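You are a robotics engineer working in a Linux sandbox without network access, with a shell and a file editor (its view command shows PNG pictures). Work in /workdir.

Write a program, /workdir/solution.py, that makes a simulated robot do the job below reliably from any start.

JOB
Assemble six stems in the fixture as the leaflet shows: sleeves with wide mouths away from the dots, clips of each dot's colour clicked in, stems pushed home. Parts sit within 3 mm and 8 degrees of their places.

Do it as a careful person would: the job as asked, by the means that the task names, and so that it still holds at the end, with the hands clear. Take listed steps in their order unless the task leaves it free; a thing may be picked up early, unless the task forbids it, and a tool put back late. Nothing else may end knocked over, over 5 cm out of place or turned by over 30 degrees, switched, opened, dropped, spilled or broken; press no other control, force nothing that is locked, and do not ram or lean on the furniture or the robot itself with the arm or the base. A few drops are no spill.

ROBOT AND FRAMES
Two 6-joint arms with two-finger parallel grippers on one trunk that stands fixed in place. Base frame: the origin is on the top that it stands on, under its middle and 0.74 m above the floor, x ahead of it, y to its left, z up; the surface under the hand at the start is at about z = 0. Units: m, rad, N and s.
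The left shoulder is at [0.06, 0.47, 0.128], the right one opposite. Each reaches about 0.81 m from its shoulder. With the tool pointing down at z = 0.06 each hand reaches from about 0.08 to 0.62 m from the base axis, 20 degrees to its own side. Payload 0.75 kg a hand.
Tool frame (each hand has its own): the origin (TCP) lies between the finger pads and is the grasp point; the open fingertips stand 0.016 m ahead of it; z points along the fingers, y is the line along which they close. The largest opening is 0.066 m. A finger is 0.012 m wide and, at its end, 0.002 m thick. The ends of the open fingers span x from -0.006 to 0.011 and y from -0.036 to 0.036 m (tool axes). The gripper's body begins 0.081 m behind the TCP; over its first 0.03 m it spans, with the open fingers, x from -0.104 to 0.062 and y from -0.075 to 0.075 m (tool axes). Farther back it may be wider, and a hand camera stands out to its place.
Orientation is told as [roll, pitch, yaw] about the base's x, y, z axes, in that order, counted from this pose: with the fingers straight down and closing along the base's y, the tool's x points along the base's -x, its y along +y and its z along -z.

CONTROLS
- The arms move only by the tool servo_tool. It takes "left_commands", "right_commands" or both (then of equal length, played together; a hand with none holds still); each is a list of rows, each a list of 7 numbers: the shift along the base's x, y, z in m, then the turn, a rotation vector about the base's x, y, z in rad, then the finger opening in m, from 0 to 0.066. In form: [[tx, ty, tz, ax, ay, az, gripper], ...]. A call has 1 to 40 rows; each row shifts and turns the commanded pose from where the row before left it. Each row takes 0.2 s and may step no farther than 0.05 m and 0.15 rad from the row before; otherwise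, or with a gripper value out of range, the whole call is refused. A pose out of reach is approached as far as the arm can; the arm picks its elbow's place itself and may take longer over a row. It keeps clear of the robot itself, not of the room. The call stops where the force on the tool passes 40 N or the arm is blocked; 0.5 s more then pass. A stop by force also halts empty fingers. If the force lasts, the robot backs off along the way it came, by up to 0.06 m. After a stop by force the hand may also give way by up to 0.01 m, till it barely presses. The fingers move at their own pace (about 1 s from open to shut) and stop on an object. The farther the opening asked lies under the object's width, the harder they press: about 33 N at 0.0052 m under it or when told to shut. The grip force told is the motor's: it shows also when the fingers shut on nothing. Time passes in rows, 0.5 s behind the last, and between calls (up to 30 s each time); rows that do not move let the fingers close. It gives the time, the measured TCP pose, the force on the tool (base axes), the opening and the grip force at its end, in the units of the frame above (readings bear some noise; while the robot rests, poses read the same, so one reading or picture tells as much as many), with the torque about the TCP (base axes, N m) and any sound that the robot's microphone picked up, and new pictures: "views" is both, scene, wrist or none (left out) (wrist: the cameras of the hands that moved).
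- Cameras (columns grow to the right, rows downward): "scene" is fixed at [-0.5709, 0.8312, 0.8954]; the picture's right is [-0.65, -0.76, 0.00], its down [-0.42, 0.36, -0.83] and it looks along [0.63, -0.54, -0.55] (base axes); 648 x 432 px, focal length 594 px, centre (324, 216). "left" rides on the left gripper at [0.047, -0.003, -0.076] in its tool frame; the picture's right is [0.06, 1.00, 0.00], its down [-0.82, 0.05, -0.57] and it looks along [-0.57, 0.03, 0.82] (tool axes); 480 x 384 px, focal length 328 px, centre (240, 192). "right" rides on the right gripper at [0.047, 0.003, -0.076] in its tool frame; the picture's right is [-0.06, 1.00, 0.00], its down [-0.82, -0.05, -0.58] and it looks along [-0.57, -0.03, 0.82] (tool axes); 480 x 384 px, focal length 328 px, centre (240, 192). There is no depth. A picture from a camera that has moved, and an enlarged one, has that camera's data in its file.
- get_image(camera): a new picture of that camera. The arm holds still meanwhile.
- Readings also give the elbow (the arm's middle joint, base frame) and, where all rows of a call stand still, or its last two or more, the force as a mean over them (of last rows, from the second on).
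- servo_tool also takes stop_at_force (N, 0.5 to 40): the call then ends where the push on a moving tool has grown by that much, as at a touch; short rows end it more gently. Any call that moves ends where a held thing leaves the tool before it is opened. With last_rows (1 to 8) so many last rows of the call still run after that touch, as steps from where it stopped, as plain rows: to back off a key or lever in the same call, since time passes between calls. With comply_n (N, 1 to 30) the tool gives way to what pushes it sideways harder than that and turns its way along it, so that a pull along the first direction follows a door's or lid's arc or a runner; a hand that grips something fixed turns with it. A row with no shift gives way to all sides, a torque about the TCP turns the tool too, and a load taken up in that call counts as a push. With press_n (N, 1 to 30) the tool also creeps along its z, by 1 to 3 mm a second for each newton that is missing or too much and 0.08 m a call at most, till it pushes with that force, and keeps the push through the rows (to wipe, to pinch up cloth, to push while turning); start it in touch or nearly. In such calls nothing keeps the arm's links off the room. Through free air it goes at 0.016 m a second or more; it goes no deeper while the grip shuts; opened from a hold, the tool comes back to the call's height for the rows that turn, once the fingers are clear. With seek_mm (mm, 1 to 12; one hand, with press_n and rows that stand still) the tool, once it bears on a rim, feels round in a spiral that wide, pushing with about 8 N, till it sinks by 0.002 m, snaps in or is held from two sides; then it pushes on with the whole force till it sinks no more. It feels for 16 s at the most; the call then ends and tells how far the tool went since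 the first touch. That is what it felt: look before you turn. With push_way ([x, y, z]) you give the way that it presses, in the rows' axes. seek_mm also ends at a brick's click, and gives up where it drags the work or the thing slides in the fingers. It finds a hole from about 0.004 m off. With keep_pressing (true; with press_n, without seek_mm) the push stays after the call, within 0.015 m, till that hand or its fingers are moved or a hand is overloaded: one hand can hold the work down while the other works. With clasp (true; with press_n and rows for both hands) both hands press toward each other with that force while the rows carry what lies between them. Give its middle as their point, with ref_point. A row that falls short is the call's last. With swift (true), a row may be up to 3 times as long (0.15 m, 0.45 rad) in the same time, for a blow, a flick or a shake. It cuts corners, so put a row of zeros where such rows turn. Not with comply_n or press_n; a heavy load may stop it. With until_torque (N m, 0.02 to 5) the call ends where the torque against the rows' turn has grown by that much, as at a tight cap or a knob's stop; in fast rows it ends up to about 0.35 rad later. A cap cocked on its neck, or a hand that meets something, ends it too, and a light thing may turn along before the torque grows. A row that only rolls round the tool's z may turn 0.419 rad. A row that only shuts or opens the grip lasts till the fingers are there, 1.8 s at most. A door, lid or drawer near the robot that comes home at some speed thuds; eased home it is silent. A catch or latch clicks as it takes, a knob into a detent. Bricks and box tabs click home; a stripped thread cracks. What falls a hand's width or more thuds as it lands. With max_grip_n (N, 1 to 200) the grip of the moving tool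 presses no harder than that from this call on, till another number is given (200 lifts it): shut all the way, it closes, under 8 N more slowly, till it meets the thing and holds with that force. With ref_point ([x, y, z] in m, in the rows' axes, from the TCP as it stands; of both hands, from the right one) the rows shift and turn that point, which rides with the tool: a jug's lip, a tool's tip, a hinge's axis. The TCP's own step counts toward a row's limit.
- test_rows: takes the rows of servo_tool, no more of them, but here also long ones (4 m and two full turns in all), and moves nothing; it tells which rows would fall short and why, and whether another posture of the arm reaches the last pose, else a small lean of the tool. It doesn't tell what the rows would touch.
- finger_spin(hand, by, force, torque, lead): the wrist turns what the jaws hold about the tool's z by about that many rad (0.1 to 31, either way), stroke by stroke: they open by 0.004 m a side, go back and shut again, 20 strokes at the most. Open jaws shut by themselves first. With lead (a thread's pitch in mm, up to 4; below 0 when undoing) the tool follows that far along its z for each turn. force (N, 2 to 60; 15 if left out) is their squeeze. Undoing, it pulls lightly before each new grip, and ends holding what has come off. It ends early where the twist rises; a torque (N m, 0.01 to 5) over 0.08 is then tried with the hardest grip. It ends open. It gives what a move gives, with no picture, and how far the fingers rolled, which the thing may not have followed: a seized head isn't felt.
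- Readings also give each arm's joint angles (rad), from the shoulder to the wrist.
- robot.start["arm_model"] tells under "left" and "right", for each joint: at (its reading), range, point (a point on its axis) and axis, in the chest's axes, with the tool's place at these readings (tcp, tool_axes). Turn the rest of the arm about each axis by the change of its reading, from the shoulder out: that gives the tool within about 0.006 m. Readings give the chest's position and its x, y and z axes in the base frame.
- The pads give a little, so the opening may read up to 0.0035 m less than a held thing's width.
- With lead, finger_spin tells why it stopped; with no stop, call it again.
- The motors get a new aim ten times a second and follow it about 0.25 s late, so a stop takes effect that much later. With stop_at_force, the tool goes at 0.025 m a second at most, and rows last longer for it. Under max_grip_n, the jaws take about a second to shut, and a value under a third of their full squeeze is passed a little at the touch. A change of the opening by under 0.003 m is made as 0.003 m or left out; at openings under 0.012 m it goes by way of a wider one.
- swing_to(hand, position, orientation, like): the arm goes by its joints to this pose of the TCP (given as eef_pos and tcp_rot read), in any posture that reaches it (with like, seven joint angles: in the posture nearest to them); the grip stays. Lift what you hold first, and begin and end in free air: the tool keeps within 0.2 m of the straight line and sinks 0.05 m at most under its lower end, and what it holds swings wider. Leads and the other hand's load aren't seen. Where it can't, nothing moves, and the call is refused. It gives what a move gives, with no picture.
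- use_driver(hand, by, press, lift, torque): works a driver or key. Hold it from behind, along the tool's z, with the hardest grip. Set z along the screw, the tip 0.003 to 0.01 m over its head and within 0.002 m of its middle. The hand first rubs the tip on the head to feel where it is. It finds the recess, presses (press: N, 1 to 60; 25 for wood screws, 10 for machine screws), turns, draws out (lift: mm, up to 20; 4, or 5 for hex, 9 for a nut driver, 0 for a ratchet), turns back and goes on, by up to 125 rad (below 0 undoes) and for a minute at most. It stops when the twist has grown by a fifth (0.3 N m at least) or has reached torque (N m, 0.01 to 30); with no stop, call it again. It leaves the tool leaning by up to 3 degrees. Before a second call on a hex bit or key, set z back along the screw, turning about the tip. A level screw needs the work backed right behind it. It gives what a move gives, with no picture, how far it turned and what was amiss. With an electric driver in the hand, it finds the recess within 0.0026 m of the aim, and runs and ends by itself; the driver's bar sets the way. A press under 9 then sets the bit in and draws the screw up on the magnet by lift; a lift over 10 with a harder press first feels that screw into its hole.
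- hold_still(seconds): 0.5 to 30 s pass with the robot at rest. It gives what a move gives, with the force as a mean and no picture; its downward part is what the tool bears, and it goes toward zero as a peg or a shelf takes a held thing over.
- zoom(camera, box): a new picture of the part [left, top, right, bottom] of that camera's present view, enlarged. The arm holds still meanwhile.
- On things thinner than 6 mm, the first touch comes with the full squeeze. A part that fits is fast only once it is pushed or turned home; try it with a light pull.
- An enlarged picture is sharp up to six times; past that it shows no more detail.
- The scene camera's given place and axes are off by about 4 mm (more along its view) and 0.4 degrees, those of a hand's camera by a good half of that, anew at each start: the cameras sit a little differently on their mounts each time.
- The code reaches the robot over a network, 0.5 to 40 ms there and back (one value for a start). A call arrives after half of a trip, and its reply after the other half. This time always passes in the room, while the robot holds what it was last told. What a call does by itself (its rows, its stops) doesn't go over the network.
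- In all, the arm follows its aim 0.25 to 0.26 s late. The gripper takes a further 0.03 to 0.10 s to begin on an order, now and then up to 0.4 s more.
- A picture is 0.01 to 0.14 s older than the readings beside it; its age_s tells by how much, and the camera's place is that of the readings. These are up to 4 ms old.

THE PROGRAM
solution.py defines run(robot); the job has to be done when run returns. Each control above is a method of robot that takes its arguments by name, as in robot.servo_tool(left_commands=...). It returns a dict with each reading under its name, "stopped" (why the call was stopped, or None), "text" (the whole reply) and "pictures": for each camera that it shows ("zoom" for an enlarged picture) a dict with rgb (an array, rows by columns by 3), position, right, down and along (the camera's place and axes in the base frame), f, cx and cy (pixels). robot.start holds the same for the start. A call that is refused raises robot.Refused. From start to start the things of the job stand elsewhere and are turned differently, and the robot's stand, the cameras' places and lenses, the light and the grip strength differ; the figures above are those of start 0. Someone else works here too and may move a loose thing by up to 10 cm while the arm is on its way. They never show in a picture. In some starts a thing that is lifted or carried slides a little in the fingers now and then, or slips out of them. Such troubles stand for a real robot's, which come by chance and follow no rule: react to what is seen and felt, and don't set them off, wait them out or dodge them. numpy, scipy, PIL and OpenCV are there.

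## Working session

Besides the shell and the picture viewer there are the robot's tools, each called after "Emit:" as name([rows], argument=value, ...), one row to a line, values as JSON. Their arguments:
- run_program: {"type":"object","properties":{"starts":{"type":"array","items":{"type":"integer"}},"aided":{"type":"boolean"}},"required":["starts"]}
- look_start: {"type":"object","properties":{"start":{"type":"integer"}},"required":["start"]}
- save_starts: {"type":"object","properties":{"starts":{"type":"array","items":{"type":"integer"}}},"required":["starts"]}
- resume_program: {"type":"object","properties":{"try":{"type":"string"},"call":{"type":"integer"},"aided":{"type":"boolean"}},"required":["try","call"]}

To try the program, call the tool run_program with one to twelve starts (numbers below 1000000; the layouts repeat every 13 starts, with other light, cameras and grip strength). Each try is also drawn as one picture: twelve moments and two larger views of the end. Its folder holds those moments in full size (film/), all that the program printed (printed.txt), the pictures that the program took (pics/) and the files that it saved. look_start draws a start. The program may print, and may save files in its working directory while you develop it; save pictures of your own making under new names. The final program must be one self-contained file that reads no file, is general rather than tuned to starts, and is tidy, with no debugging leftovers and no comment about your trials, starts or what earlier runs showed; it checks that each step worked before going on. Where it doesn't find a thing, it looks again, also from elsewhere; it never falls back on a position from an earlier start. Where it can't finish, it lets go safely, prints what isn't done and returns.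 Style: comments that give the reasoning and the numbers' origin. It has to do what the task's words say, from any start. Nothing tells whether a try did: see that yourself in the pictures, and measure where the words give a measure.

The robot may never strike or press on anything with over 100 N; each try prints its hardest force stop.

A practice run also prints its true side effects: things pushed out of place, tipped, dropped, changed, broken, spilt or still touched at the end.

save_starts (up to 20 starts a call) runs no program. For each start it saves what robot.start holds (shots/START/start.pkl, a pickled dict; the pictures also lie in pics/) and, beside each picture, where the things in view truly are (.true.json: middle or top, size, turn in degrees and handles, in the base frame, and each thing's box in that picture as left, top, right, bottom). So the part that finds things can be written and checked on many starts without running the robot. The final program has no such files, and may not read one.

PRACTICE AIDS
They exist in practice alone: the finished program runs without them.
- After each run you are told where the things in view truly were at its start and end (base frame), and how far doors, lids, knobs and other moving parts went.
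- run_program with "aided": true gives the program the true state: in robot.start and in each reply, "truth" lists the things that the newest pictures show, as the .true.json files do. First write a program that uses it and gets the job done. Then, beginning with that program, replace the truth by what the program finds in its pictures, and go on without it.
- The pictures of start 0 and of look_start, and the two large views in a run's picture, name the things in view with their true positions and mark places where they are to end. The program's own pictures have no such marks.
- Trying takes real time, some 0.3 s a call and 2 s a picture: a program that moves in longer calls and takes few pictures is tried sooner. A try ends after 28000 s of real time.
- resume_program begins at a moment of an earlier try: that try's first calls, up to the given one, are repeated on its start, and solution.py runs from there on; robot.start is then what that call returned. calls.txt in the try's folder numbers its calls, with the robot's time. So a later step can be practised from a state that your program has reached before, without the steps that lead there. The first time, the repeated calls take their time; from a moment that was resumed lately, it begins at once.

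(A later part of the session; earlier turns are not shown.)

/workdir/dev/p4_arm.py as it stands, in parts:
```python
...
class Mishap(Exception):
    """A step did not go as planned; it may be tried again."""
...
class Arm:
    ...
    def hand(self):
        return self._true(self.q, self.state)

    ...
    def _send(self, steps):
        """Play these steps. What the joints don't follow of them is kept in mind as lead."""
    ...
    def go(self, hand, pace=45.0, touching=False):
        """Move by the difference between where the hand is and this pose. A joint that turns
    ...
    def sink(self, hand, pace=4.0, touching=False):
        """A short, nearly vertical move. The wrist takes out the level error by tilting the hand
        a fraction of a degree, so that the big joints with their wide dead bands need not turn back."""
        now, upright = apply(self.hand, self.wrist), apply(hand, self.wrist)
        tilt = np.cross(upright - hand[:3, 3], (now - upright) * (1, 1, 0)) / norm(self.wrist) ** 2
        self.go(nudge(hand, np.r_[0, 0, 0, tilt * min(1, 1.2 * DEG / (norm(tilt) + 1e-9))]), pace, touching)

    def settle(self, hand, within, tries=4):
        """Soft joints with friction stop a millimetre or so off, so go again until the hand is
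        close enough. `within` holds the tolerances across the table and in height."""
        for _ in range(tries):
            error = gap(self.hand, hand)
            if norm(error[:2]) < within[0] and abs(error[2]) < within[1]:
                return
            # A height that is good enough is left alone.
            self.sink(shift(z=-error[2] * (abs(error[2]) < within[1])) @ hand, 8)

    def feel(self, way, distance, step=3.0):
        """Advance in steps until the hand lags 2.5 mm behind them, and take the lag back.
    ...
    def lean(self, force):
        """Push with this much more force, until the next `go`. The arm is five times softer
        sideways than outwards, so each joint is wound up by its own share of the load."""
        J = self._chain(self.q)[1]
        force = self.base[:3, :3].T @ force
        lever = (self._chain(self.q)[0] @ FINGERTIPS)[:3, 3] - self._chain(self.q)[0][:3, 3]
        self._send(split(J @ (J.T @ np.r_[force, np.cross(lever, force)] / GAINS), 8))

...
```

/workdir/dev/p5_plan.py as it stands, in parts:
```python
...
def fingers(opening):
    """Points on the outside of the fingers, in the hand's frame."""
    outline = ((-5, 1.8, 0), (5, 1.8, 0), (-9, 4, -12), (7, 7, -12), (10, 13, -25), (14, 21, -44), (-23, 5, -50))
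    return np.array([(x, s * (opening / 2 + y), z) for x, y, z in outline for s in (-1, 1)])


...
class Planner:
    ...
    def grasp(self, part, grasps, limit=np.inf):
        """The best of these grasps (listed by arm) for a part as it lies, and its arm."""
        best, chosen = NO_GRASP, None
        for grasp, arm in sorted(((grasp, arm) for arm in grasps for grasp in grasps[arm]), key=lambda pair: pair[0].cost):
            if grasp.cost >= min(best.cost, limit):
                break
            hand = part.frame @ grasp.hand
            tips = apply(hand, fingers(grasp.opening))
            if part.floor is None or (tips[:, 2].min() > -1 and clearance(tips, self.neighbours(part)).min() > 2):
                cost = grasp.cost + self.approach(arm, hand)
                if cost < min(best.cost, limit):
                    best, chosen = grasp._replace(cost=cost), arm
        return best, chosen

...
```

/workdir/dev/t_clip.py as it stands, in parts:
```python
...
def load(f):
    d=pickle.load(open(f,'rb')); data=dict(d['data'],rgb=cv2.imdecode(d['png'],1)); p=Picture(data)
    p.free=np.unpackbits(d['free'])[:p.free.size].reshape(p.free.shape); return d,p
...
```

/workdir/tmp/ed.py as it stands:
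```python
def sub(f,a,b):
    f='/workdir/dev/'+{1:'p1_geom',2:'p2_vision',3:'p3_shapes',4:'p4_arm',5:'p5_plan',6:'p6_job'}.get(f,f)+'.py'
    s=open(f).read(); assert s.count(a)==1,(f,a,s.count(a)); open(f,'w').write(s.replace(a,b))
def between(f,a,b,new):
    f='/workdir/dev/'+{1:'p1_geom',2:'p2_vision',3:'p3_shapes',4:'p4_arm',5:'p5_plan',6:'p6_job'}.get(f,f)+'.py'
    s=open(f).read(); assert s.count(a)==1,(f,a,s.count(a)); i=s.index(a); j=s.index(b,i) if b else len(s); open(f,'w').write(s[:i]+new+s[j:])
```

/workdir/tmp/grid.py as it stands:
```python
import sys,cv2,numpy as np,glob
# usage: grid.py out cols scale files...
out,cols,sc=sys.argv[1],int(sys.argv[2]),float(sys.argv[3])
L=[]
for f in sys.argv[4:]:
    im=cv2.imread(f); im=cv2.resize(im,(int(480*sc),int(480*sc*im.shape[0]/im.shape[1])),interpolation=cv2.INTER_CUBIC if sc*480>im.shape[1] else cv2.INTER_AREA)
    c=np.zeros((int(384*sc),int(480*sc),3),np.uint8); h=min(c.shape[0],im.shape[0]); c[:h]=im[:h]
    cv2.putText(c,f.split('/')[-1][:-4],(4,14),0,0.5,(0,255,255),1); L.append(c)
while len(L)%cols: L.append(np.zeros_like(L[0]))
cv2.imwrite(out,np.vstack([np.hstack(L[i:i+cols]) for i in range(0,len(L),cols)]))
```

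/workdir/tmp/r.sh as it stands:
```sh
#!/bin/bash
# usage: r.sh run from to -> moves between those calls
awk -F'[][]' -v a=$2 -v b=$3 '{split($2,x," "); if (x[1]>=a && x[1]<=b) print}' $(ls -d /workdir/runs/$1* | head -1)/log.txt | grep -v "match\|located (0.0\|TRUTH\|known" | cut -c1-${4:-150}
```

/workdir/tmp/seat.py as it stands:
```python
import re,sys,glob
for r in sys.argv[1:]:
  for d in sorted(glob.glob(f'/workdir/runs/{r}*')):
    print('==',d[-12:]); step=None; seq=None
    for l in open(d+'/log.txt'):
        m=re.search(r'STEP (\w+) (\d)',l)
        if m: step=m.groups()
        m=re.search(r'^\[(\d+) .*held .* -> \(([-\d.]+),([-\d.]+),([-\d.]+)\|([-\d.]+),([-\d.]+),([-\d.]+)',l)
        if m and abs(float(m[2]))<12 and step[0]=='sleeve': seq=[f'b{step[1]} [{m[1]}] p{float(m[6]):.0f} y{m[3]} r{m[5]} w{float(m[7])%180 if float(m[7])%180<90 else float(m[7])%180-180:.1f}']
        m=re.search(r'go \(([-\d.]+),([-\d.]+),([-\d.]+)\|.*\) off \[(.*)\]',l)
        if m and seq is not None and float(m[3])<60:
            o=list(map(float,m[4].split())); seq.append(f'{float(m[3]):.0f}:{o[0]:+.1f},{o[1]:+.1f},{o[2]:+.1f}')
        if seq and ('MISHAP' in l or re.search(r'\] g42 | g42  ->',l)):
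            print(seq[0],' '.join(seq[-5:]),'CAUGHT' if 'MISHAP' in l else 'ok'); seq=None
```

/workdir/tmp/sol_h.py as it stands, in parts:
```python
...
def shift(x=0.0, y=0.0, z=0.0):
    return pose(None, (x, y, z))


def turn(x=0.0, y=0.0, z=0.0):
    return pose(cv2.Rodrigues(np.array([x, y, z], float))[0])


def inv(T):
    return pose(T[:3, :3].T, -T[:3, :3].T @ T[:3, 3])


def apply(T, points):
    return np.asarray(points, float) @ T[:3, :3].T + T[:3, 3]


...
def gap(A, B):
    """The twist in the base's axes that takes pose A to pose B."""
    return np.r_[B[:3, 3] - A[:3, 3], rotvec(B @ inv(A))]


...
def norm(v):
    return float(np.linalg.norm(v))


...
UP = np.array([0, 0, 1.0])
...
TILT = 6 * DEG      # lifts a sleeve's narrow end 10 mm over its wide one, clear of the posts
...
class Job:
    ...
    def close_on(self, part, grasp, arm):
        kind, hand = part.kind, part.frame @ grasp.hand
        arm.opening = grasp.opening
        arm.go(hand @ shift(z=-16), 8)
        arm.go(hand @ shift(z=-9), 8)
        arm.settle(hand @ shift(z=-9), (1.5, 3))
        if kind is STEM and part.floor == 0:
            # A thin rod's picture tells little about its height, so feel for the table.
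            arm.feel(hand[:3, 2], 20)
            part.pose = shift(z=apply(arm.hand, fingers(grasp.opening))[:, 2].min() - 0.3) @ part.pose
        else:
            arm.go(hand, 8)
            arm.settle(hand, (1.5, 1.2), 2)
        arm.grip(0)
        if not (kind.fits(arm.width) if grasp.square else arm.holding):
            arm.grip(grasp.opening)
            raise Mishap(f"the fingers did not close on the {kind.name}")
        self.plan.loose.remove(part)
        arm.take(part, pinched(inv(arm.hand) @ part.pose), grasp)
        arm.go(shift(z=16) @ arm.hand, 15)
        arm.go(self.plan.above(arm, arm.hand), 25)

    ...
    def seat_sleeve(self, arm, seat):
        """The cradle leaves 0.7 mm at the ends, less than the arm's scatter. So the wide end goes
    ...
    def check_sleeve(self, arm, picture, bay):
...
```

```bash
cd /workdir; python3 tmp/seat.py 040 | sed 's/b[0-9] \[[0-9]*\] p[-0-9]* y[-0-9.]* r[-0-9.]* w[-0-9.]* //' | cut -c1-120 | sed -n '8,26p'; tmp/r.sh 040_start12 317 331 150 | grep -v "s\]   [lr] "; tmp/r.sh 040_start12 489 503 150 | grep -v "s\]   [lr] "; tmp/r.sh 040_start4 80 94 150 | grep -v "s\]   [lr] "
```

```text
== /040_start12
b0 [87] p-8 y-0.1 r0.1 w0.4 53:+0.5,-1.1,-1.6 46:-1.1,+0.2,-0.5 40:+0.6,-2.1,+2.8 CAUGHT
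b0 [99] p-6 y-0.0 r1.0 w0.3 54:-0.3,-1.4,-0.2 47:+0.0,+0.2,-3.2 41:+0.3,-2.9,+1.2 ok
b1 [228] p1 y0.0 r0.6 w-0.1 56:+1.9,+0.5,-0.3 49:-0.1,+0.3,+1.0 43:-0.2,-2.0,+1.3 ok
b2 [258] p-7 y0.0 r1.2 w-0.5 54:+1.7,+2.1,+2.5 48:+0.0,-0.1,-1.8 42:+2.1,-1.6,+2.0 ok
b2 [290] p-8 y0.0 r0.2 w0.0 55:+0.8,+1.7,-0.6 48:+0.1,+0.6,-0.1 42:-0.2,-1.8,+2.5 ok
b3 [317] p-16 y0.0 r0.4 w-0.2 56:+0.6,+0.6,-0.3 48:-0.3,+0.2,+0.1 42:+2.2,-1.8,+1.9 ok
b3 [349] p-16 y-0.0 r-0.6 w-0.4 54:+0.4,+0.0,+1.4 47:+1.2,-1.7,+0.5 41:-0.5,-2.1,+0.1 ok
b4 [375] p-21 y0.1 r1.1 w-0.5 54:+0.2,+0.2,+0.7 48:+1.0,-0.9,+0.1 42:+0.9,-1.1,+2.6 ok
b5 [489] p-29 y0.1 r-1.3 w-0.1 56:+2.6,-3.3,-5.8 49:-1.1,+2.4,+5.7 43:+1.5,-1.0,+1.5 ok
b5 [517] p-29 y0.1 r-1.5 w-0.4 56:+1.3,-0.4,+0.8 48:+2.3,-0.6,-0.9 42:+0.4,-2.3,-0.3 ok
== s/040_start4
b0 [80] p-8 y0.1 r-0.5 w-0.4 55:+0.8,+1.5,+1.4 48:+0.7,+1.8,+3.0 42:+0.5,-1.9,-1.2 ok
b0 [176] p-24 y-0.0 r0.3 w0.0 55:-0.5,-1.9,-0.3 48:-0.2,+1.6,+0.7 42:+1.3,-2.8,-0.3 ok
b1 [304] p-1 y0.0 r0.1 w-0.2 54:-0.2,-0.2,-1.9 47:+0.1,+0.9,+2.6 41:+0.6,-2.5,-0.3 ok
b2 [330] p-1 y0.0 r0.5 w0.2 54:+1.2,+0.1,+0.2 47:-0.6,-0.2,+0.2 41:+0.0,-2.3,+0.5 ok
b3 [358] p0 y-0.1 r0.1 w0.2 55:+0.3,+2.2,+1.4 48:+2.2,-0.7,-0.2 42:+0.4,-2.0,+1.1 ok
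b4 [382] p-16 y0.1 r0.5 w0.2 56:+3.9,+1.8,+2.7 49:-1.4,+0.4,+0.9 43:+0.7,-1.8,-0.3 ok
b5 [453] p-22 y0.1 r0.3 w-0.1 54:+1.8,-0.2,-0.1 47:+1.1,+1.4,+2.7 41:+0.4,-2.3,+1.8 ok
[317 493s]   held (1.4,0.0,6.0|0.0,-15.8,0.0) -> (1.6,0.0,5.4|0.4,-15.8,-0.2)
[318 495s]   go (24.0,-7.5,64.5|-0.4,9.8,-89.9) off [ 0.6 -0.6 -0.8]
[319 496s]   go (24.0,-4.0,55.5|-0.4,9.8,-89.9) off [ 0.6  0.6 -0.3]
[320 497s]   go (24.0,-0.5,48.5|-0.4,9.8,-89.9) off [-0.3  0.2  0.1]
[321 498s]   go (24.0,5.0,42.5|-0.4,9.8,-89.9) off [ 2.2 -1.8  1.9]
[322 499s]   lean [-0.  2. -4.] (25.8,2.9,43.4|-0.2,9.8,-90.0)
[323 500s]   lean [-0.  2. -4.] (26.3,2.8,39.6|-0.3,9.7,-90.1)
[324 500s]   lean [-0.  2. -4.] (26.0,2.6,38.8|-0.3,9.7,-90.1)
[325 501s]   lean [-0.  2. -4.] (26.0,2.5,38.8|-0.3,9.7,-90.1)
[328 504s]   go (27.3,-1.5,68.1|0.1,9.9,-90.1) off [-0.6  2.9 -2.6]
[329 505s]   go (22.8,9.4,90.0|-0.0,9.9,-89.7) off [1.2 0.8 3.5]
[330 505s]   located (25.7,0.2,43.3|12.0,-0.1,-90.3) score 0.68 hand (23.7,10.3,94.0|0.4,10.2,-89.8)
[330 505s] MISHAP the sleeve does not sit in its cradle
[489 636s]   held (2.1,-0.0,5.4|-0.0,-30.1,-0.0) -> (1.9,0.1,6.0|-1.3,-29.2,-0.1)
[490 638s]   go (120.0,-5.9,64.7|1.4,23.2,-89.2) off [ 0.7  0.3 -0.6]
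[491 639s]   go (120.0,-2.4,55.7|1.4,23.2,-89.2) off [ 2.6 -3.3 -5.8]
[492 640s]   go (120.0,1.1,48.7|1.4,23.2,-89.2) off [-1.1  2.4  5.7]
[493 642s]   go (120.0,6.6,42.7|1.4,23.2,-89.2) off [ 1.5 -1.   1.5]
[494 643s]   lean [-0.  2. -4.] (121.3,4.9,43.1|1.4,23.4,-89.3)
[495 644s]   lean [-0.  2. -4.] (121.6,4.9,38.7|1.3,23.2,-89.6)
[496 644s]   lean [-0.  2. -4.] (121.4,4.6,38.6|1.2,23.1,-89.7)
[497 645s]   lean [-0.  2. -4.] (121.5,4.7,38.6|1.0,23.0,-89.6)
[500 648s]   go (120.9,-6.9,64.1|1.1,23.1,-89.7) off [ 0.5 -1.7 -2.3]
[501 650s]   go (120.3,-60.5,90.0|0.8,22.9,-89.7) off [3.7 0.3 2.6]
[502 650s]   located (121.1,0.6,42.7|9.1,0.8,-90.1) score 0.70 hand (124.3,-59.7,93.0|0.8,23.4,-89.9)
[502 650s] MISHAP the sleeve does not sit in its cradle
[80 223s]   held (-0.3,0.0,6.1|0.0,-8.4,0.0) -> (-0.4,0.1,5.8|-0.5,-8.2,-0.4)
[81 225s]   go (-120.1,-10.2,63.7|0.5,2.2,-89.5) off [ 1.4  0.1 -1.3]
[82 226s]   go (-120.1,-6.7,54.7|0.5,2.2,-89.5) off [0.8 1.5 1.4]
[83 228s]   go (-120.1,-3.2,47.7|0.5,2.2,-89.5) off [0.7 1.8 3. ]
[84 229s]   go (-120.1,2.3,41.7|0.5,2.2,-89.5) off [ 0.5 -1.9 -1.2]
[85 230s]   lean [-0.  2. -4.] (-119.5,0.6,38.7|0.3,1.3,-89.6)
[86 231s]   lean [-0.  2. -4.] (-119.5,0.7,38.6|0.3,1.3,-89.4)
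[87 231s]   lean [-0.  2. -4.] (-119.8,0.9,38.4|0.3,1.4,-89.4)
[88 232s]   lean [-0.  2. -4.] (-120.3,1.7,34.2|0.3,1.4,-89.6)
[91 235s]   go (-120.7,0.6,64.6|0.1,1.2,-89.7) off [ 0.3  0.2 -2.1]
[92 236s]   go (-120.7,-39.4,90.0|-0.1,0.3,-89.6) off [0.6 2.9 2.2]
[93 236s]   located (-122.1,-0.4,44.2|39.2,0.8,-90.0) score 0.72 hand (-120.2,-36.5,92.4|0.2,1.0,-89.6)
[93 236s] MISHAP the sleeve does not sit in its cradle
```

```bash
cd /workdir; cat tmp/ov.sh; tmp/ov.sh 040_start12 2 0.6 258 270 330 502; tmp/r.sh 040_start12 261 269 130 | grep "s\]   [lr] "; grep -E "^\[(271|331|503) .*TRUTH" runs/040_start12/log.txt | grep -o "('gresle', \[[-0-9]*, -\?[0-9], [0-9]*\], [-0-9.]*, [0-9]*)"
```

```text
#!/bin/bash
# usage: ov.sh run_dir_glob cols scale n1 n2 ...
r=$(ls -d /workdir/runs/$1* | head -1); c=$2; s=$3; shift 3
python3 /workdir/tmp/grid.py /workdir/tmp/a.png $c $s $(for n in "$@"; do if [ -f $r/o/$n.jpg ]; then echo $r/o/$n.jpg; elif [ -f $r/$n.jpg ]; then echo $r/$n.jpg; else echo $r/$n.png; fi; done)
[261 425s]   r 3 [-1.6  1.5 -9.4] g0  -> [345.1 -14.3  64.9] F [-7.3, -11.6, -1.3] w27.4 
[262 426s]   r 4 [-0.   5.5 -4.2] g0  -> [347.2 -10.3  62.7] F [-6.6, -12.7, 0.5] w27.4 
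[263 427s]   r 1 [-3.2  1.6 -6. ] g0  -> [347.4 -10.5  58.7] F [-3.2, -10.3, 2.0] w27.0 
[264 428s]   r 1 [-3.2  1.6 -6. ] g0  -> [347.2 -10.3  57. ] F [0.0, -4.4, 10.3] w27.0 
[265 429s]   r 1 [-3.2  1.6 -6. ] g0  -> [347.1 -10.3  54.8] F [2.4, -4.9, 14.3] w24.4 
[266 429s]   r 1 [12.3 -8.6 16.7] g0  -> [347.2 -10.   54.8] F [-0.9, -2.5, -1.7] w24.4 
[267 430s]   r 1 [0. 0. 0.] g42  -> [346.9 -10.3  54.9] F [-2.8, -3.6, -1.4] w42.5 
[268 431s]   r 3 [ 1.8  1.2 38.9] g42  -> [347.3  -9.7  81.4] F [0.5, 0.2, -4.0] w42.5 
[269 432s]   r 1 [ 0.9 -0.4 27.9] g66  -> [348.5  -8.  113.6] F [-1.0, -2.9, -4.2] w65.9 
('gresle', [244, 1, 43], -90.0, 0)
('gresle', [293, 3, 43], -90.0, 0)
('gresle', [343, 3, 44], -90.0, 23)
('gresle', [244, 1, 43], -90.0, 0)
('gresle', [293, 3, 43], -90.0, 0)
('gresle', [391, 3, 44], -90.0, 13)
('gresle', [341, 2, 43], -90.0, 0)
('gresle', [244, 1, 43], -90.0, 0)
('gresle', [486, 3, 44], -90.0, 9)
('gresle', [293, 3, 43], -90.0, 0)
('gresle', [389, 1, 43], -90.0, 0)
('gresle', [341, 2, 43], -90.0, 0)
('gresle', [437, 2, 43], -90.0, 0)
```

View /workdir/tmp/a.png

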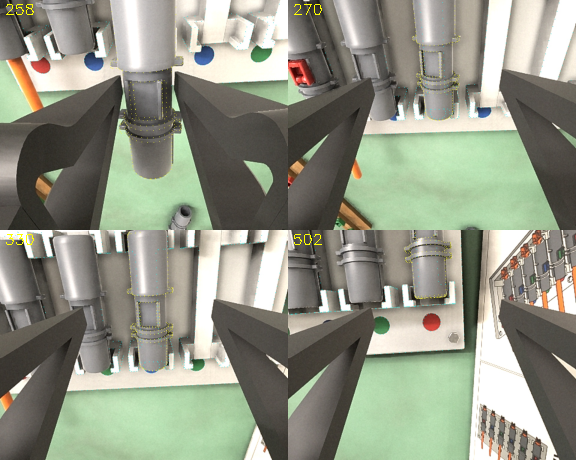

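```bash
cd /workdir; cat > tmp/e4.py <<'EOF'
import sys; sys.path.insert(0,'/workdir/tmp')
from ed import *
between(6,'    def seat_sleeve(self, arm, seat):','    def check_sleeve(','''    def seat_sleeve(self, arm, seat):
        """The cradle leaves 0.7 mm at the ends, less than the arm's scatter. So the wide end goes
        in first, on a slant that brings it up to its stops. Pressed down there, the sleeve levels
        between the pads; were the hand to level it, joints would turn back and make it swerve."""
        def hand_at(x, z):
            return seat @ shift(x, aside, z) @ turn(y=-TILT) @ inv(arm.held)

        def miss():
            return (inv(seat) @ arm.hand @ arm.held)[:3, 3]

        # At the stops the soft arm gives way round its shoulder. The posts leave it 1.4 mm for
        # that: a sleeve that is pressed on to one rolls over. So aim against it, or come again.
        aside = 0.5 * np.sign(arm.pivots[0, 1])
        for _ in range(3):
            for x, z, pace in ((10, 27, 20), (6.5, 18, 8), (3, 11, 4)):
                arm.go(hand_at(x, z), pace)
            arm.go(hand_at(-2.5, 5), 3, touching=True)
            if abs(miss()[1]) < 1.4 and miss()[0] > -3:
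                break
            aside -= 0.4 * miss()[1]
        # Once it is nearly down and sinks no more, a harder push could only twist it in the fingers.
        for _ in range(4):
            height = miss()[2]
            if height < 1:
                break
            arm.lean(-4 * UP - 1.5 * seat[:3, 0])
            if height - 0.4 < miss()[2] < 3:
                break
        if miss()[2] > 4 or miss()[0] < -3.5:
            raise Mishap("the sleeve is caught on the posts")

''')
EOF
python3 tmp/e4.py; tmp/r.sh 040_start4 119 158 170 | grep -v "s\]   [lr] .*w[0-9.]* $" | cut -c1-230 | head -50
```

```text
[119 278s]  CHOSE ('sleeve', '(93.1,-172.9,13.2|42.0,0.0,-29.6)', 'right', 1.2, '(0.3,0.4,-0.6|33.9,12.5,8.3)', 'SHUNT')
[120 279s]   go (99.7,-170.4,90.0|3.1,-0.4,150.1) off [ 2.6  1.1 -0.1]
[121 285s]   go (90.3,-228.6,90.0|33.9,12.5,-21.3) off [-0.7 -2.4  4. ]
[122 285s]   located (89.9,-178.2,13.2|41.9,0.1,-30.9) score 0.69 hand (89.7,-230.7,94.2|31.1,14.2,-20.6)
[123 289s]   go (88.9,-195.6,36.9|33.9,12.5,-22.6) off [2.  0.7 4.3]
[124 289s]   located (89.9,-178.2,13.2|41.7,-0.1,-30.7) score 0.70 hand (91.0,-194.7,41.2|34.1,12.4,-23.0)
[125 290s]   go (89.6,-187.4,25.6|33.9,12.5,-22.4) off [2.5 1.6 5.3]
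[126 291s]   go (89.9,-183.4,19.9|33.9,12.5,-22.4) off [6.7 3.5 7.1]
[127 292s]   go (89.9,-183.4,19.9|33.1,13.2,-21.9) off [4.2 2.6 6.3]
[128 293s]   go (89.9,-183.4,19.9|33.3,13.2,-21.9) off [3.1 1.9 6. ]
[129 294s]   go (89.9,-183.4,19.9|33.4,13.3,-21.8) off [2.  1.6 5.6]
[130 295s]   go (89.9,-183.4,19.9|33.4,13.3,-21.8) off [1.6 1.3 5.3]
[131 296s]   r 3 [ -3.3   6.6 -12.4] g36  -> [ 409.2 -189.9   38.1] F [-2.0, -0.1, -0.9] w35.4 {'stopped': 'stopped in row 3 (right hand): the force on the tool passed it
[131 296s] MISHAP the right arm was stopped
[133 298s]   go (90.1,-226.5,90.0|34.2,12.7,-21.8) off [ 0.1 -1.2 -1.5]
[136 298s]  CHOSE ('sleeve', '(89.8,-178.3,13.2|42.0,0.0,-30.7)', 'right', 0.1, '(1.6,0.0,-6.0|0.0,0.0,0.0)', 'SHUNT')
[137 301s]   go (91.2,-179.1,90.0|0.0,0.0,-30.7) off [4.2 4.5 2.8]
[138 301s]   located (91.3,-176.9,13.2|41.8,0.0,-29.0) score 0.65 hand (95.4,-174.6,92.6|0.4,0.0,-29.6)
[139 304s]   go (92.7,-177.7,37.2|0.0,0.0,-29.0) off [-0.1 -0.3 -0.1]
[140 304s]   located (91.4,-177.0,13.2|42.0,-0.1,-29.2) score 0.63 hand (92.6,-178.0,36.8|-0.2,0.0,-29.0)
[141 305s]   go (92.8,-177.8,23.2|0.0,0.0,-29.2) off [ 1.4 -1.3 -0.5]
[142 306s]   go (92.8,-177.8,16.2|0.0,0.0,-29.2) off [-1.3 -0.3 -0.2]
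[143 307s]   go (92.8,-177.8,7.2|0.0,0.0,-29.2) off [-0.3  0.7  0.3]
[145 310s]   go (92.0,-177.3,21.8|-0.1,0.2,-29.4) off [ 0.9  0.4 -0.8]
[146 311s]   go (93.2,-176.7,90.0|-0.3,0.1,-29.4) off [ 2.6  2.1 -1. ]
[148 312s]   go (96.6,-173.4,25.8|-3.0,0.2,-29.4) off [ 0.8 -2.9  1.1]
[149 314s]   go (96.0,-174.3,14.4|-3.0,0.2,-29.4) off [ 0.3  0.3 -0.3]
[150 315s]   go (96.0,-174.3,9.4|-3.0,0.2,-29.4) off [-0.2 -0.2 -0.2]
[151 316s]   go (96.0,-174.3,6.4|-3.1,0.1,-29.3) off [-0.9 -0.7 -0.9]
[154 319s]   go (95.8,-173.4,36.6|-3.4,0.0,-29.6) off [2.3 1.  0.8]
[158 319s]  CHOSE ('sleeve', '(95.6,-173.6,13.2|42.0,0.0,-29.3)', 'right', 1.3, '(2.9,0.4,-0.6|-33.9,12.5,171.7)', 'SHUNT')
```

```bash
cd /workdir; tmp/r.sh 040_start4 121 131 130 | grep "s\]   [lr] "; grep -E "^\[132 .*TRUTH" runs/040_start4/log.txt | grep -o "('gresle'[^)]*)" | tr '\n' ' '; tmp/ov.sh 040_start4 2 0.55 122 124
```

```text
[121 285s]   r 27 [ -6.1 -84.6 -10. ] g66  -> [ 408.4 -239.   105.7] F [6.5, 3.0, -1.6] w65.8 
[123 289s]   r 3 [ -5.6  36.7 -67.6] g66  -> [ 407.1 -204.1   52.4] F [2.1, 0.7, 7.9] w65.1 
[125 290s]   r 3 [ -1.7   7.2 -16. ] g36  -> [ 407.7 -195.7   41.5] F [-2.6, -1.9, 13.8] w35.0 
[126 291s]   r 3 [ 2.8  5.1 -6.4] g36  -> [ 412.2 -189.2   38. ] F [-3.1, -2.4, 16.6] w34.7 
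[127 292s]   r 3 [-10.2  -8.5 -12.1] g36  -> [ 409.9 -190.1   37.1] F [4.8, 1.5, 21.4] w33.8 
[128 293s]   r 1 [-3.9 -2.5 -6.5] g36  -> [ 408.9 -190.8   36.7] F [3.6, 2.1, 26.1] w33.1 
[129 294s]   r 2 [-2.9 -1.8 -6.1] g36  -> [ 407.9 -191.    36.2] F [0.2, 0.3, 34.1] w33.0 
[130 295s]   r 2 [-1.9 -1.6 -5.7] g36  -> [ 407.5 -191.3   35.9] F [-3.2, -1.3, 36.6] w32.6 
[131 296s]   r 3 [ -3.3   6.6 -12.4] g36  -> [ 409.2 -189.9   38.1] F [-2.0, -0.1, -0.9] w35.4 {'stopped': 'stopped in row 3 (righ
('gresle', [272, -191, 13], -84.0, 0) ('gresle', [0, -272, 13], 98.0, 0) ('gresle', [494, -407, 13], 162.0, 0) ('gresle', [408, -175, 14], -29.0, 42) ('gresle', [391, -220, 16], -29.0, 65) ('gresle', [294, -335, 13], 179.0, 0) 
```

View /workdir/tmp/a.png

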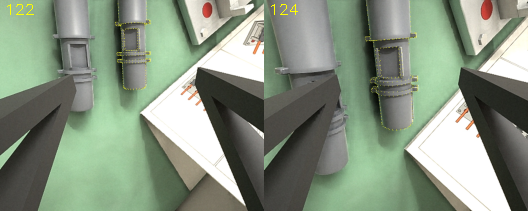

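```bash
cd /workdir; cat > tmp/e5.py <<'EOF'
import sys; sys.path.insert(0,'/workdir/tmp')
from ed import *
sub(5,'''            tips = apply(hand, fingers(grasp.opening))
''','''            # The fingers come down wide open, so that the camera sees past them, until 30 mm short.
            tips = apply(hand, np.vstack([fingers(opening) - (0, 0, back) for opening, back in ((grasp.opening, 0), (grasp.opening, 12), (66, 30))]))
''')
sub(4,'''        close enough. `within` holds the tolerances across the table and in height."""
        for _ in range(tries):
            error = gap(self.hand, hand)
            if norm(error[:2]) < within[0] and abs(error[2]) < within[1]:
                return
            # A height that is good enough is left alone.
            self.sink(shift(z=-error[2] * (abs(error[2]) < within[1])) @ hand, 8)
''','''        close enough. `within` holds the tolerances across the table and in height. False if
        it stays 4 mm high, and so must be resting on something."""
        for _ in range(tries):
            error = gap(self.hand, hand)
            if norm(error[:2]) < within[0] and abs(error[2]) < within[1]:
                break
            # A height that is good enough is left alone.
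            self.sink(shift(z=-error[2] * (abs(error[2]) < within[1])) @ hand, 8)
            if max(error[2], gap(self.hand, hand)[2]) < -4:
                return False
        return True
''')
sub(6,'''        arm.settle(hand @ shift(z=-9), (1.5, 3))
''','''        if not arm.settle(hand @ shift(z=-9), (1.5, 3)):
            raise Mishap(f"something is in the way to the {kind.name}")
''')
EOF
python3 tmp/e5.py; tmp/r.sh 040_start4 912 941 200 | grep -v "s\]   [lr] .*w[0-9.]* $" | cut -c1-200;  grep -E "^\[928 .*TRUTH" runs/040_start4/log.txt | grep -o "('oraste'[^)]*)" | tr '\n' ' '
```

```text
[913 1193s]   go (113.4,462.2,155.8|0.0,15.0,-60.0) off [ 0.8 -1.   5.2]
[915 1197s]   go (-90.5,491.9,130.9|0.0,0.0,-90.0) off [-1.7  0.   7.2]
[917 1197s]  CHOSE ('stem', '(-110.8,283.3,5.5|0.0,0.0,-91.0)', 'left', 3.9, '(-47.5,0.0,-2.5|0.0,-18.0,0.0)', 'square')
[918 1200s]   go (-109.4,359.1,90.0|0.0,-18.0,-91.0) off [ 0.2  1.  -2.9]
[919 1200s]   located (-109.9,286.4,5.4|-0.0,0.4,-91.2) score 0.83 hand (-109.2,360.1,87.9|-0.3,-17.5,-90.9)
[920 1202s]   go (-108.8,343.2,31.6|0.0,-18.0,-91.2) off [-0.1  0.3  1.4]
[921 1202s]   located (-109.9,286.8,5.5|-0.0,0.3,-91.2) score 0.77 hand (-108.9,343.4,32.7|-0.2,-18.1,-91.2)
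[922 1203s]   go (-108.8,339.3,18.3|0.0,-18.0,-91.2) off [ 0.9 -1.  -0.8]
[923 1204s]   go (-108.8,337.2,11.6|0.0,-18.0,-91.2) off [0.2 0.  0.5]
[927 1207s]   l 1 [-0.  -0.9 -2.9] g26  -> [207.5 336.1  21.1] F [-3.4, 3.1, 10.3] w26.2 {'stopped': 'stopped in row 1 (left hand): the force on the tool passed its limit at 40 N (the readings are fro
[927 1207s] MISHAP the left arm was stopped
[929 1209s]   go (-108.2,362.8,90.0|0.1,-18.2,-92.0) off [ 1.6 -2.7 -0.9]
[930 1209s]  CHOSE ('stem', '(-109.9,286.9,5.5|0.0,0.0,-91.2)', 'left', 6.8, '(-47.5,0.0,-2.5|0.0,-18.0,0.0)', 'square')
[931 1209s]   located (-110.2,285.6,5.4|0.0,0.4,-91.3) score 0.84 hand (-106.6,360.2,89.6|0.3,-18.8,-92.0)
[932 1211s]   go (-108.9,342.5,31.6|0.0,-18.0,-91.3) off [ 0.9  0.3 -0.8]
[933 1211s]   located (-109.8,286.4,5.5|-0.0,0.4,-91.2) score 0.79 hand (-108.1,342.6,30.6|-0.9,-17.7,-90.9)
[934 1212s]   go (-108.8,338.9,18.3|0.0,-18.0,-91.2) off [ 0.4  0.1 -0.5]
[935 1213s]   go (-108.8,336.7,11.6|0.0,-18.0,-91.2) off [-0.5 -0.2  0.1]
[939 1216s]   l 1 [-0.  -0.9 -2.9] g26  -> [207.4 335.4  21.3] F [-3.9, 2.8, 9.5] w26.2 {'stopped': 'stopped in row 1 (left hand): the force on the tool passed its limit at 41 N (the readings are from
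[939 1216s] MISHAP the left arm was stopped
[941 1218s]   go (-108.5,362.3,90.0|0.2,-18.4,-92.0) off [ 1.1 -1.5 -1.5]
('oraste', [206, 293, 6], -91.0, 1) ('oraste', [195, -31, 40], -90.0, 0) ('oraste', [388, -31, 40], -90.0, 0) ('oraste', [243, -31, 40], -90.0, 0) ('oraste', [340, -31, 40], -90.0, 0) ('oraste', [291, -31, 40], -90.0, 0) 
```

```bash
cd /workdir; tmp/r.sh 040_start4 922 960 330 | grep "s\]   [lr] \|felt\|CHOSE" | cut -c1-260 | head -34; python3 - <<'EOF'
import pickle,numpy as np
f=open('/workdir/runs/040_start4/raw.pkl','rb')
np.set_printoptions(suppress=True,precision=3,linewidth=200)
while True:
    try: n,k,r=pickle.load(f)
    except EOFError: break
    if n in(925,926,927): print(n,np.array(r['left_joint angles'])[[0,1,3,4,5,6]],r['left_torque'],r.get('stopped'))
EOF
```

```text
[922 1203s]   l 2 [  0.4  -3.5 -14.4] g26  -> [208.  339.   34.8] F [1.4, 0.8, 2.7] w25.9 
[923 1204s]   l 1 [-0.6 -0.8 -6. ] g26  -> [207.5 338.1  29.4] F [1.3, 0.3, 3.3] w25.9 
[924 1204s]   l 1 [-0.  -0.9 -2.9] g26  -> [207.5 338.1  26. ] F [1.2, 0.2, 4.6] w25.9 
[925 1205s]   l 1 [-0.  -0.9 -2.9] g26  -> [207.3 336.2  22.5] F [1.1, 0.7, 3.5] w25.9 
[926 1206s]   l 1 [-0.  -0.9 -2.9] g26  -> [207.5 336.   21.1] F [-0.6, 5.1, 13.3] w26.2 
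[927 1207s]   l 1 [-0.  -0.9 -2.9] g26  -> [207.5 336.1  21.1] F [-3.4, 3.1, 10.3] w26.2 {'stopped': 'stopped in row 1 (left hand): the force on the tool passed its limit at 40 N (the readings are from after the stop); the commanded pose is now the measured on
[929 1209s]   l 6 [ 2.9 24.3 90.1] g26  -> [208.  359.3 106.3] F [-0.8, -0.5, -4.8] w25.9 
[930 1209s]  CHOSE ('stem', '(-109.9,286.9,5.5|0.0,0.0,-91.2)', 'left', 6.8, '(-47.5,0.0,-2.5|0.0,-18.0,0.0)', 'square')
[932 1211s]   l 3 [ -6.1 -17.2 -66.7] g66  -> [207.8 342.5  47.7] F [1.3, 0.2, 1.7] w65.9 
[934 1212s]   l 3 [ -0.6  -3.  -12.2] g26  -> [207.6 339.6  35. ] F [0.7, 1.1, 2.8] w25.9 
[935 1213s]   l 1 [-0.2 -1.9 -6.1] g26  -> [206.9 337.6  29. ] F [1.1, 0.5, 4.0] w25.9 
[936 1213s]   l 1 [-0.  -0.9 -2.9] g26  -> [206.4 336.6  26. ] F [1.4, -0.4, 3.1] w25.9 
[937 1214s]   l 1 [-0.  -0.9 -2.9] g26  -> [207.3 335.6  22.8] F [1.2, 0.0, 3.4] w25.9 
[938 1215s]   l 1 [-0.  -0.9 -2.9] g26  -> [207.4 335.3  21.3] F [-0.7, 6.1, 14.3] w26.2 
[939 1216s]   l 1 [-0.  -0.9 -2.9] g26  -> [207.4 335.4  21.3] F [-3.9, 2.8, 9.5] w26.2 {'stopped': 'stopped in row 1 (left hand): the force on the tool passed its limit at 41 N (the readings are from after the stop); the commanded pose is now the measured one
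[941 1218s]   l 6 [ 2.8 24.6 89.9] g26  -> [207.2 359.8 105.7] F [-0.6, 0.3, -3.8] w25.9 
[944 1218s]  CHOSE ('stem', '(-109.8,286.4,5.5|0.0,0.0,-91.2)', 'left', 1.7, '(-14.1,0.0,-2.7|0.0,15.0,0.0)', 'SHUNT')
[945 1220s]   l 5 [ 71.  -53.3  -2.9] g66  -> [279.7 308.6 104.7] F [-3.7, 3.3, -1.2] w65.9 
[946 1222s]   l 5 [-88.1 -47.3  -4.1] g66  -> [193.9 262.5 100.9] F [-2.0, 5.0, -1.6] w65.9 
[948 1223s]   l 3 [  0.5  24.7 -62.1] g66  -> [193.9 282.3  45. ] F [-0.1, -0.9, 2.5] w65.9 
[950 1225s]   l 4 [  0.5   4.1 -15.5] g26  -> [195.  286.1  28.3] F [0.2, -1.1, 2.7] w25.9 
[951 1226s]   l 1 [-0.4  2.  -5.6] g26  -> [195.  287.6  23. ] F [-0.4, -1.7, 2.8] w25.9 
[952 1227s]   l 1 [ 0.   0.8 -2.9] g26  -> [195.5 288.6  20. ] F [-1.5, -1.5, 3.0] w25.9 
[953 1228s]   l 1 [ 0.   0.8 -2.9] g26  -> [195.8 289.6  17.2] F [-0.8, -0.7, 1.9] w25.9 
[954 1228s]   l 1 [ 0.   0.8 -2.9] g26  -> [195.7 289.8  14.2] F [0.5, -1.4, 3.1] w25.9 
[955 1229s]   l 1 [ 0.   0.8 -2.9] g26  -> [195.7 289.8  14. ] F [-1.1, -2.0, 15.0] w26.2 
[956 1230s]   l 1 [-0.  -0.7  2.6] g26  -> [195.7 289.8  14.1] F [0.7, -4.3, 8.9] w26.2 
[956 1230s]   felt True (-108.7,305.1,2.8|0.1,15.0,-91.2)
[957 1231s]   l 1 [0. 0. 0.] g0  -> [191.9 290.2  13.8] F [-2.9, -2.1, 9.8] w7.8 
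[958 1232s]   l 3 [ 1.5 -6.6 24.4] g0  -> [193.2 291.1  31.4] F [-1.8, 0.2, -4.6] w7.8 
[959 1234s]   l 4 [ -2.2 -18.8  69.4] g0  -> [194.  271.7  98.9] F [-0.3, -0.1, -3.6] w7.8 
925 [ 0.461 -0.377  2.765  0.504  0.597 -1.478] [0.03, 0.09, 0.01] None
926 [ 0.461 -0.37   2.766  0.51   0.59  -1.491] [0.21, 0.35, -0.12] None
927 [ 0.459 -0.37   2.766  0.513  0.592 -1.503] [0.18, 0.21, -0.03] stopped in row 1 (left hand): the force on the tool passed its limit at 40 N (the readings are from after the stop); the commanded pose is now the measured one
```

```bash
cd /workdir; cat > tmp/feel.py <<'EOF'
import pickle,numpy as np,glob,sys
np.set_printoptions(suppress=True,precision=0,linewidth=200)
V,Hh=[],[]
for d in sorted(glob.glob('/workdir/runs/040*')+glob.glob('/workdir/runs/039*')):
    f=open(d+'/raw.pkl','rb'); prev=None; seq=[]
    while True:
        try: n,k,r=pickle.load(f)
        except EOFError: break
        s='left' if 'left_commands' in k else 'right'; rows=np.array(k[s+'_commands']); w=rows[0,:3]*1000
        if len(rows)==1 and abs(np.linalg.norm(w)-3)<1e-6 and not rows[0,3:6].any():
            if not seq: p0=np.array(prev[s+'_eef_pos'])*1000; f0=np.array(prev[s+'_force']); way=w/3
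            seq.append((-(np.array(r[s+'_force'])-f0)@way,3*(len(seq)+1)-(np.array(r[s+'_eef_pos'])*1000-p0)@way))
        elif seq: (V if abs(way[2])>.5 else Hh).append(np.array(seq)); seq=[]
        prev=r
for name,L in(('vert',V),('horiz',Hh)):
    print(name,len(L)); print(' last   F',np.sort([s[-1,0] for s in L])); print(' last-1 F',np.sort([s[-2,0] for s in L if len(s)>1])); print(' earlier',np.sort([s[:-2,0].max() for s in L if len(s)>2]))
    print(' steps',np.bincount([len(s) for s in L]))
EOF
python3 tmp/feel.py
```

```text
vert 60
 last   F [ 1.  1.  5.  5.  5.  6.  6.  6.  6.  7.  7.  8.  8.  8.  9.  9.  9.  9.  9.  9. 10. 10. 10. 11. 12. 12. 12. 12. 12. 12. 13. 13. 13. 14. 14. 14. 14. 14. 14. 14. 15. 15. 16. 16. 16. 16. 17. 17. 17.
 19. 21. 22. 22. 23. 23. 24. 24. 25. 26. 35.]
 last-1 F [-2. -1. -1. -1. -1. -1. -0. -0.  0.  0.  0.  0.  1.  1.  1.  1.  1.  1.  1.  2.  2.  2.  2.  2.  2.  3.  3.  4.  4.  4.  4.  4.  5.  5.  5.  5.  5.  5.  6.  6.  6.  6.  6.  6.  6.  6.  7.  7.  7.
  7.  9.  9. 10. 11. 12. 12. 12. 15. 16.]
 earlier [-1. -1. -1. -1. -1. -0. -0. -0. -0. -0. -0. -0. -0. -0.  0.  0.  0.  0.  0.  0.  0.  0.  0.  0.  0.  0.  0.  0.  0.  1.  1.  1.  1.  1.  1.  1.  1.  1.  1.  1.  1.  1.  1.  1.  1.  1.  1.  1.  1.
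  1.  1.  2.  2.  2.  2.  2.  2.  4.]
 steps [ 0  1  1  1 19 37  1]
horiz 49
 last   F [1. 1. 2. 2. 2. 2. 2. 2. 2. 3. 3. 3. 3. 3. 3. 3. 3. 3. 3. 4. 4. 4. 4. 4. 4. 4. 4. 4. 4. 5. 5. 5. 5. 5. 5. 5. 5. 5. 5. 6. 6. 6. 6. 6. 6. 7. 7. 8. 8.]
 last-1 F [-1. -0. -0. -0. -0. -0.  0.  0.  0.  0.  0.  0.  0.  0.  0.  1.  1.  1.  1.  1.  1.  1.  1.  1.  1.  1.  1.  1.  1.  1.  1.  1.  2.  2.  2.  2.  2.  2.  2.  2.  2.  2.  2.  3.  3.  3.  4.  4.  4.]
 earlier [-1. -1. -1. -1. -1. -1. -0. -0. -0.  0.  0.  0.  0.  0.  0.  0.  0.  0.  0.  0.  0.  0.  0.  0.  1.  1.  1.  1.  1.  1.  1.  1.  1.  1.  1.  1.  1.  1.  1.  1.  1.  1.  1.  1.  2.  2.  2.  2.  4.]
 steps [ 0  0  0  6 40  2  1]
```

```bash
cd /workdir; tmp/r.sh 040_start8 137 145 130 | grep -v located;  tmp/r.sh 040_start11 669 688 130 | grep -v "^\[68[0-9].*s\]   l "
```

```text
[137 292s]   l 1 [ 0.1  0.9 -7.5] g26  -> [291.3 131.3  25.1] F [1.2, -0.9, 3.8] w26.0 
[137 292s]   go (-20.3,130.5,11.2|0.0,-9.0,-167.1) off [-1.9 -0.5 -0.3]
[138 293s]   l 2 [2.1 0.7 0. ] g26  -> [292.3 132.9  23.2] F [-1.8, 1.7, 1.6] w26.0 
[138 293s]   go (-20.3,130.5,10.8|0.1,-8.7,-167.1) off [-0.9  1.3 -2. ]
[139 294s]   l 1 [ 0.8 -1.3  0. ] g26  -> [292.6 132.6  22.4] F [-2.8, 2.1, 0.9] w26.0 
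[139 294s]   go (-20.3,130.5,8.9|-0.1,-8.8,-167.1) off [-0.5  1.1 -0.8]
[140 295s]   l 2 [ 4.  -5.8 15.4] g26  -> [294.5 130.2  27.3] F [-0.4, 1.1, -4.0] w26.0 
[140 295s]   go (-20.3,130.5,11.2|-0.1,-8.7,-167.1) off [ 1.5 -1.4  1.8]
[141 295s]   l 1 [-1.3  1.3 -0. ] g26  -> [293.9 131.2  28.8] F [-0.6, 1.5, -2.8] w26.0 
[141 295s]   go (-20.3,130.5,13.0|-0.4,-8.9,-167.1) off [ 0.8 -0.3  1.5]
[142 296s]   l 1 [-0.5 -0.1 -3. ] g26  -> [294.7 129.9  29. ] F [-0.4, 0.5, -2.1] w26.0 
[143 297s]   l 1 [0.5 0.1 3.3] g26  -> [294.4 130.6  29.2] F [-1.5, 2.5, -2.4] w26.0 
[143 297s]   felt True (-19.0,129.5,14.9|-0.1,-8.6,-167.1)
[144 298s]   l 1 [0. 0. 0.] g0  -> [294.9 129.9  29.4] F [1.6, -2.3, -1.9] w0.0 
[145 299s]   l 1 [0. 0. 0.] g26  -> [293.7 129.8  29.7] F [-0.4, 0.4, -1.9] w26.0 
[145 299s] MISHAP the fingers did not close on the stem
[669 841s]   l 2 [ 1.9 -0.4 -6.1] g26  -> [295.7 384.1  27.4] F [0.2, 0.7, 2.9] w25.7 
[669 841s]   go (-18.0,381.5,11.3|0.0,-12.0,-89.5) off [-0.3 -0.1 -0.2]
[670 842s]   l 1 [-0.  -0.6 -2.9] g26  -> [296.3 382.8  24.6] F [0.2, 0.0, 4.0] w25.7 
[671 843s]   l 1 [-0.  -0.6 -2.9] g26  -> [296.4 382.3  22. ] F [1.5, 1.0, 2.9] w25.7 
[672 844s]   l 1 [-0.  -0.6 -2.9] g26  -> [296.4 382.2  19.1] F [1.5, -0.7, 2.7] w25.7 
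[673 844s]   l 1 [-0.  -0.6 -2.9] g26  -> [296.1 381.3  17.3] F [-1.7, 1.7, 8.5] w25.7 
[674 845s]   l 1 [-0.  -0.6 -2.9] g26  -> [296.4 381.2  17.1] F [-5.8, 6.7, 24.4] w26.7 
[675 846s]   l 1 [0.  0.9 4.2] g26  -> [296.1 381.2  17.2] F [-1.5, 1.5, 12.0] w26.1 
[675 846s]   felt True (-17.7,378.5,0.9|0.1,-11.8,-90.0)
[676 847s]   l 1 [0. 0. 0.] g0  -> [294.7 381.2  17.1] F [-0.6, 2.5, 8.0] w0.0 
[677 849s]   l 1 [0. 0. 0.] g26  -> [294.8 381.1  17.2] F [-0.8, 0.9, 0.2] w26.1 
[677 849s] MISHAP the fingers did not close on the stem
[679 850s]   l 6 [ 8.2 19.5 97.9] g26  -> [299.1 400.5 105.3] F [-0.7, -0.3, -3.6] w26.1 
[679 850s]   go (-18.8,396.9,90.0|-0.3,-11.8,-90.0) off [ 4.  -0.4 -0.3]
[681 850s]  CHOSE ('stem', '(-17.5,331.3,5.1|0.0,0.0,-89.5)', 'left', 0.8, '(-47.5,0.0,-2.5|0.0,-18.0,0.0)', 'square')
[682 852s]   go (-18.2,407.0,90.0|0.0,-18.0,-89.5) off [0.5 1.1 1.1]
[683 852s]   located (-35.9,318.1,5.5|-0.0,-0.0,-89.4) score 0.47 hand (-17.3,408.4,91.0|0.1,-17.8,-89.6)
[685 852s]  CHOSE ('stem', '(-35.9,318.1,5.5|0.0,0.0,-89.4)', 'left', 0.8, '(-47.5,0.0,-2.5|0.0,-18.0,0.0)', 'square')
[686 853s]   go (-36.7,393.9,90.0|0.0,-18.0,-89.4) off [ 0.4 -0.1 -0.7]
[687 853s]   located NONE score 0.45 hand (-36.3,393.8,89.3|0.0,-18.2,-89.1)
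[688 856s]   go (32.3,368.0,182.8|0.0,15.0,-150.0) off [-0.1 -1.1 -3.4]
```

```bash
cd /workdir; python3 - <<'EOF'
import sys; sys.path.insert(0,'/workdir/tmp')
from ed import *
between(4,'    def feel(self','    def lean(','''    def feel(self, way, distance, step=3.0):
        """Advance in steps until the hand touches, and take the last push back. Friction alone
        makes for up to 3 mm of lag or 4 N, but only a touch makes for both."""
        start, force, ordered = self.hand[:3, 3], self.force, 0.0
        while ordered < distance:
            self._send([np.r_[self.base[:3, :3].T @ way * step, 0, 0, 0]])
            ordered += step
            lag = ordered - (self.hand[:3, 3] - start) @ way
            if lag + (force - self.force) @ way / 2 > 5:
                return self._send([np.r_[self.base[:3, :3].T @ way * -lag, 0, 0, 0]])

''')
EOF
grep -E "^\[(66[0-9]|68[0-9]|69[0-9]) " runs/040_start11/log.txt | grep "CHOSE\|located\|known" | cut -c1-250; grep -E "^\[678 .*TRUTH" runs/040_start11/log.txt | grep -o "('oraste'[^)]*)" | tr '\n' ' '; tmp/ov.sh 040_start11 2 0.5 665 667 683 687
```

```text
[662 832s]   located (0.0,0.0,0.0|0.0,0.0,0.0) score 0.80 hand (-68.9,73.8,86.9|0.0,-19.9,-89.6)
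[662 832s]   located (-72.3,-0.1,43.0|1.5,-0.1,-89.9) score 0.66 hand (-68.9,73.8,86.9|0.0,-19.9,-89.6)
[662 832s]   located (-72.4,-33.1,40.4|-2.3,0.3,-89.7) score 0.75 hand (-68.9,74.0,86.9|0.0,-20.0,-89.6)
[663 832s]  CHOSE ('stem', '(-14.6,331.5,5.5|0.0,0.0,-88.9)', 'left', 0.0, '(-48.3,0.0,-3.0|0.0,-12.0,0.0)', 'square')
[665 837s]   located (-16.8,334.0,5.5|0.0,0.1,-88.8) score 0.87 hand (-14.8,394.5,96.7|-0.5,-13.3,-88.9)
[667 839s]   located (-17.5,331.3,5.6|0.0,-0.2,-89.5) score 0.51 hand (-16.9,390.7,34.2|-0.0,-12.4,-88.5)
[681 850s]  CHOSE ('stem', '(-17.5,331.3,5.1|0.0,0.0,-89.5)', 'left', 0.8, '(-47.5,0.0,-2.5|0.0,-18.0,0.0)', 'square')
[683 852s]   located (-35.9,318.1,5.5|-0.0,-0.0,-89.4) score 0.47 hand (-17.3,408.4,91.0|0.1,-17.8,-89.6)
[685 852s]  CHOSE ('stem', '(-35.9,318.1,5.5|0.0,0.0,-89.4)', 'left', 0.8, '(-47.5,0.0,-2.5|0.0,-18.0,0.0)', 'square')
[687 853s]   located NONE score 0.45 hand (-36.3,393.8,89.3|0.0,-18.2,-89.1)
[689 856s]  known [('stem', [174, 342], -95, 0, 0.79), ('stem', [62, 195], -83, 0, 0.83), ('stem', [-44, 245], -88, 0, 0.65), ('stem', [-177, 345], 0, 0, 0.77)]
[690 856s]  CHOSE ('stem', '(174.0,341.6,5.5|0.0,0.0,-95.7)', 'left', 0.0, '(-48.3,0.0,-3.0|0.0,-12.0,0.0)', 'square')
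[692 861s]   located (174.0,339.5,5.4|0.0,0.6,-95.6) score 0.85 hand (179.6,408.1,90.2|-0.6,-11.1,-95.6)
[694 862s]   located (174.4,339.9,5.5|0.0,0.4,-95.6) score 0.85 hand (180.3,392.2,31.3|0.1,-12.2,-95.5)
('oraste', [196, -31, 40], -90.0, 0) ('oraste', [139, 348, 6], -1.0, 1) ('oraste', [271, 249, 6], -89.0, 1) ('oraste', [376, 203, 6], -83.0, 1) ('oraste', [489, 347, 6], -96.0, 1) ('oraste', [243, -31, 40], -90.0, 0) 
```

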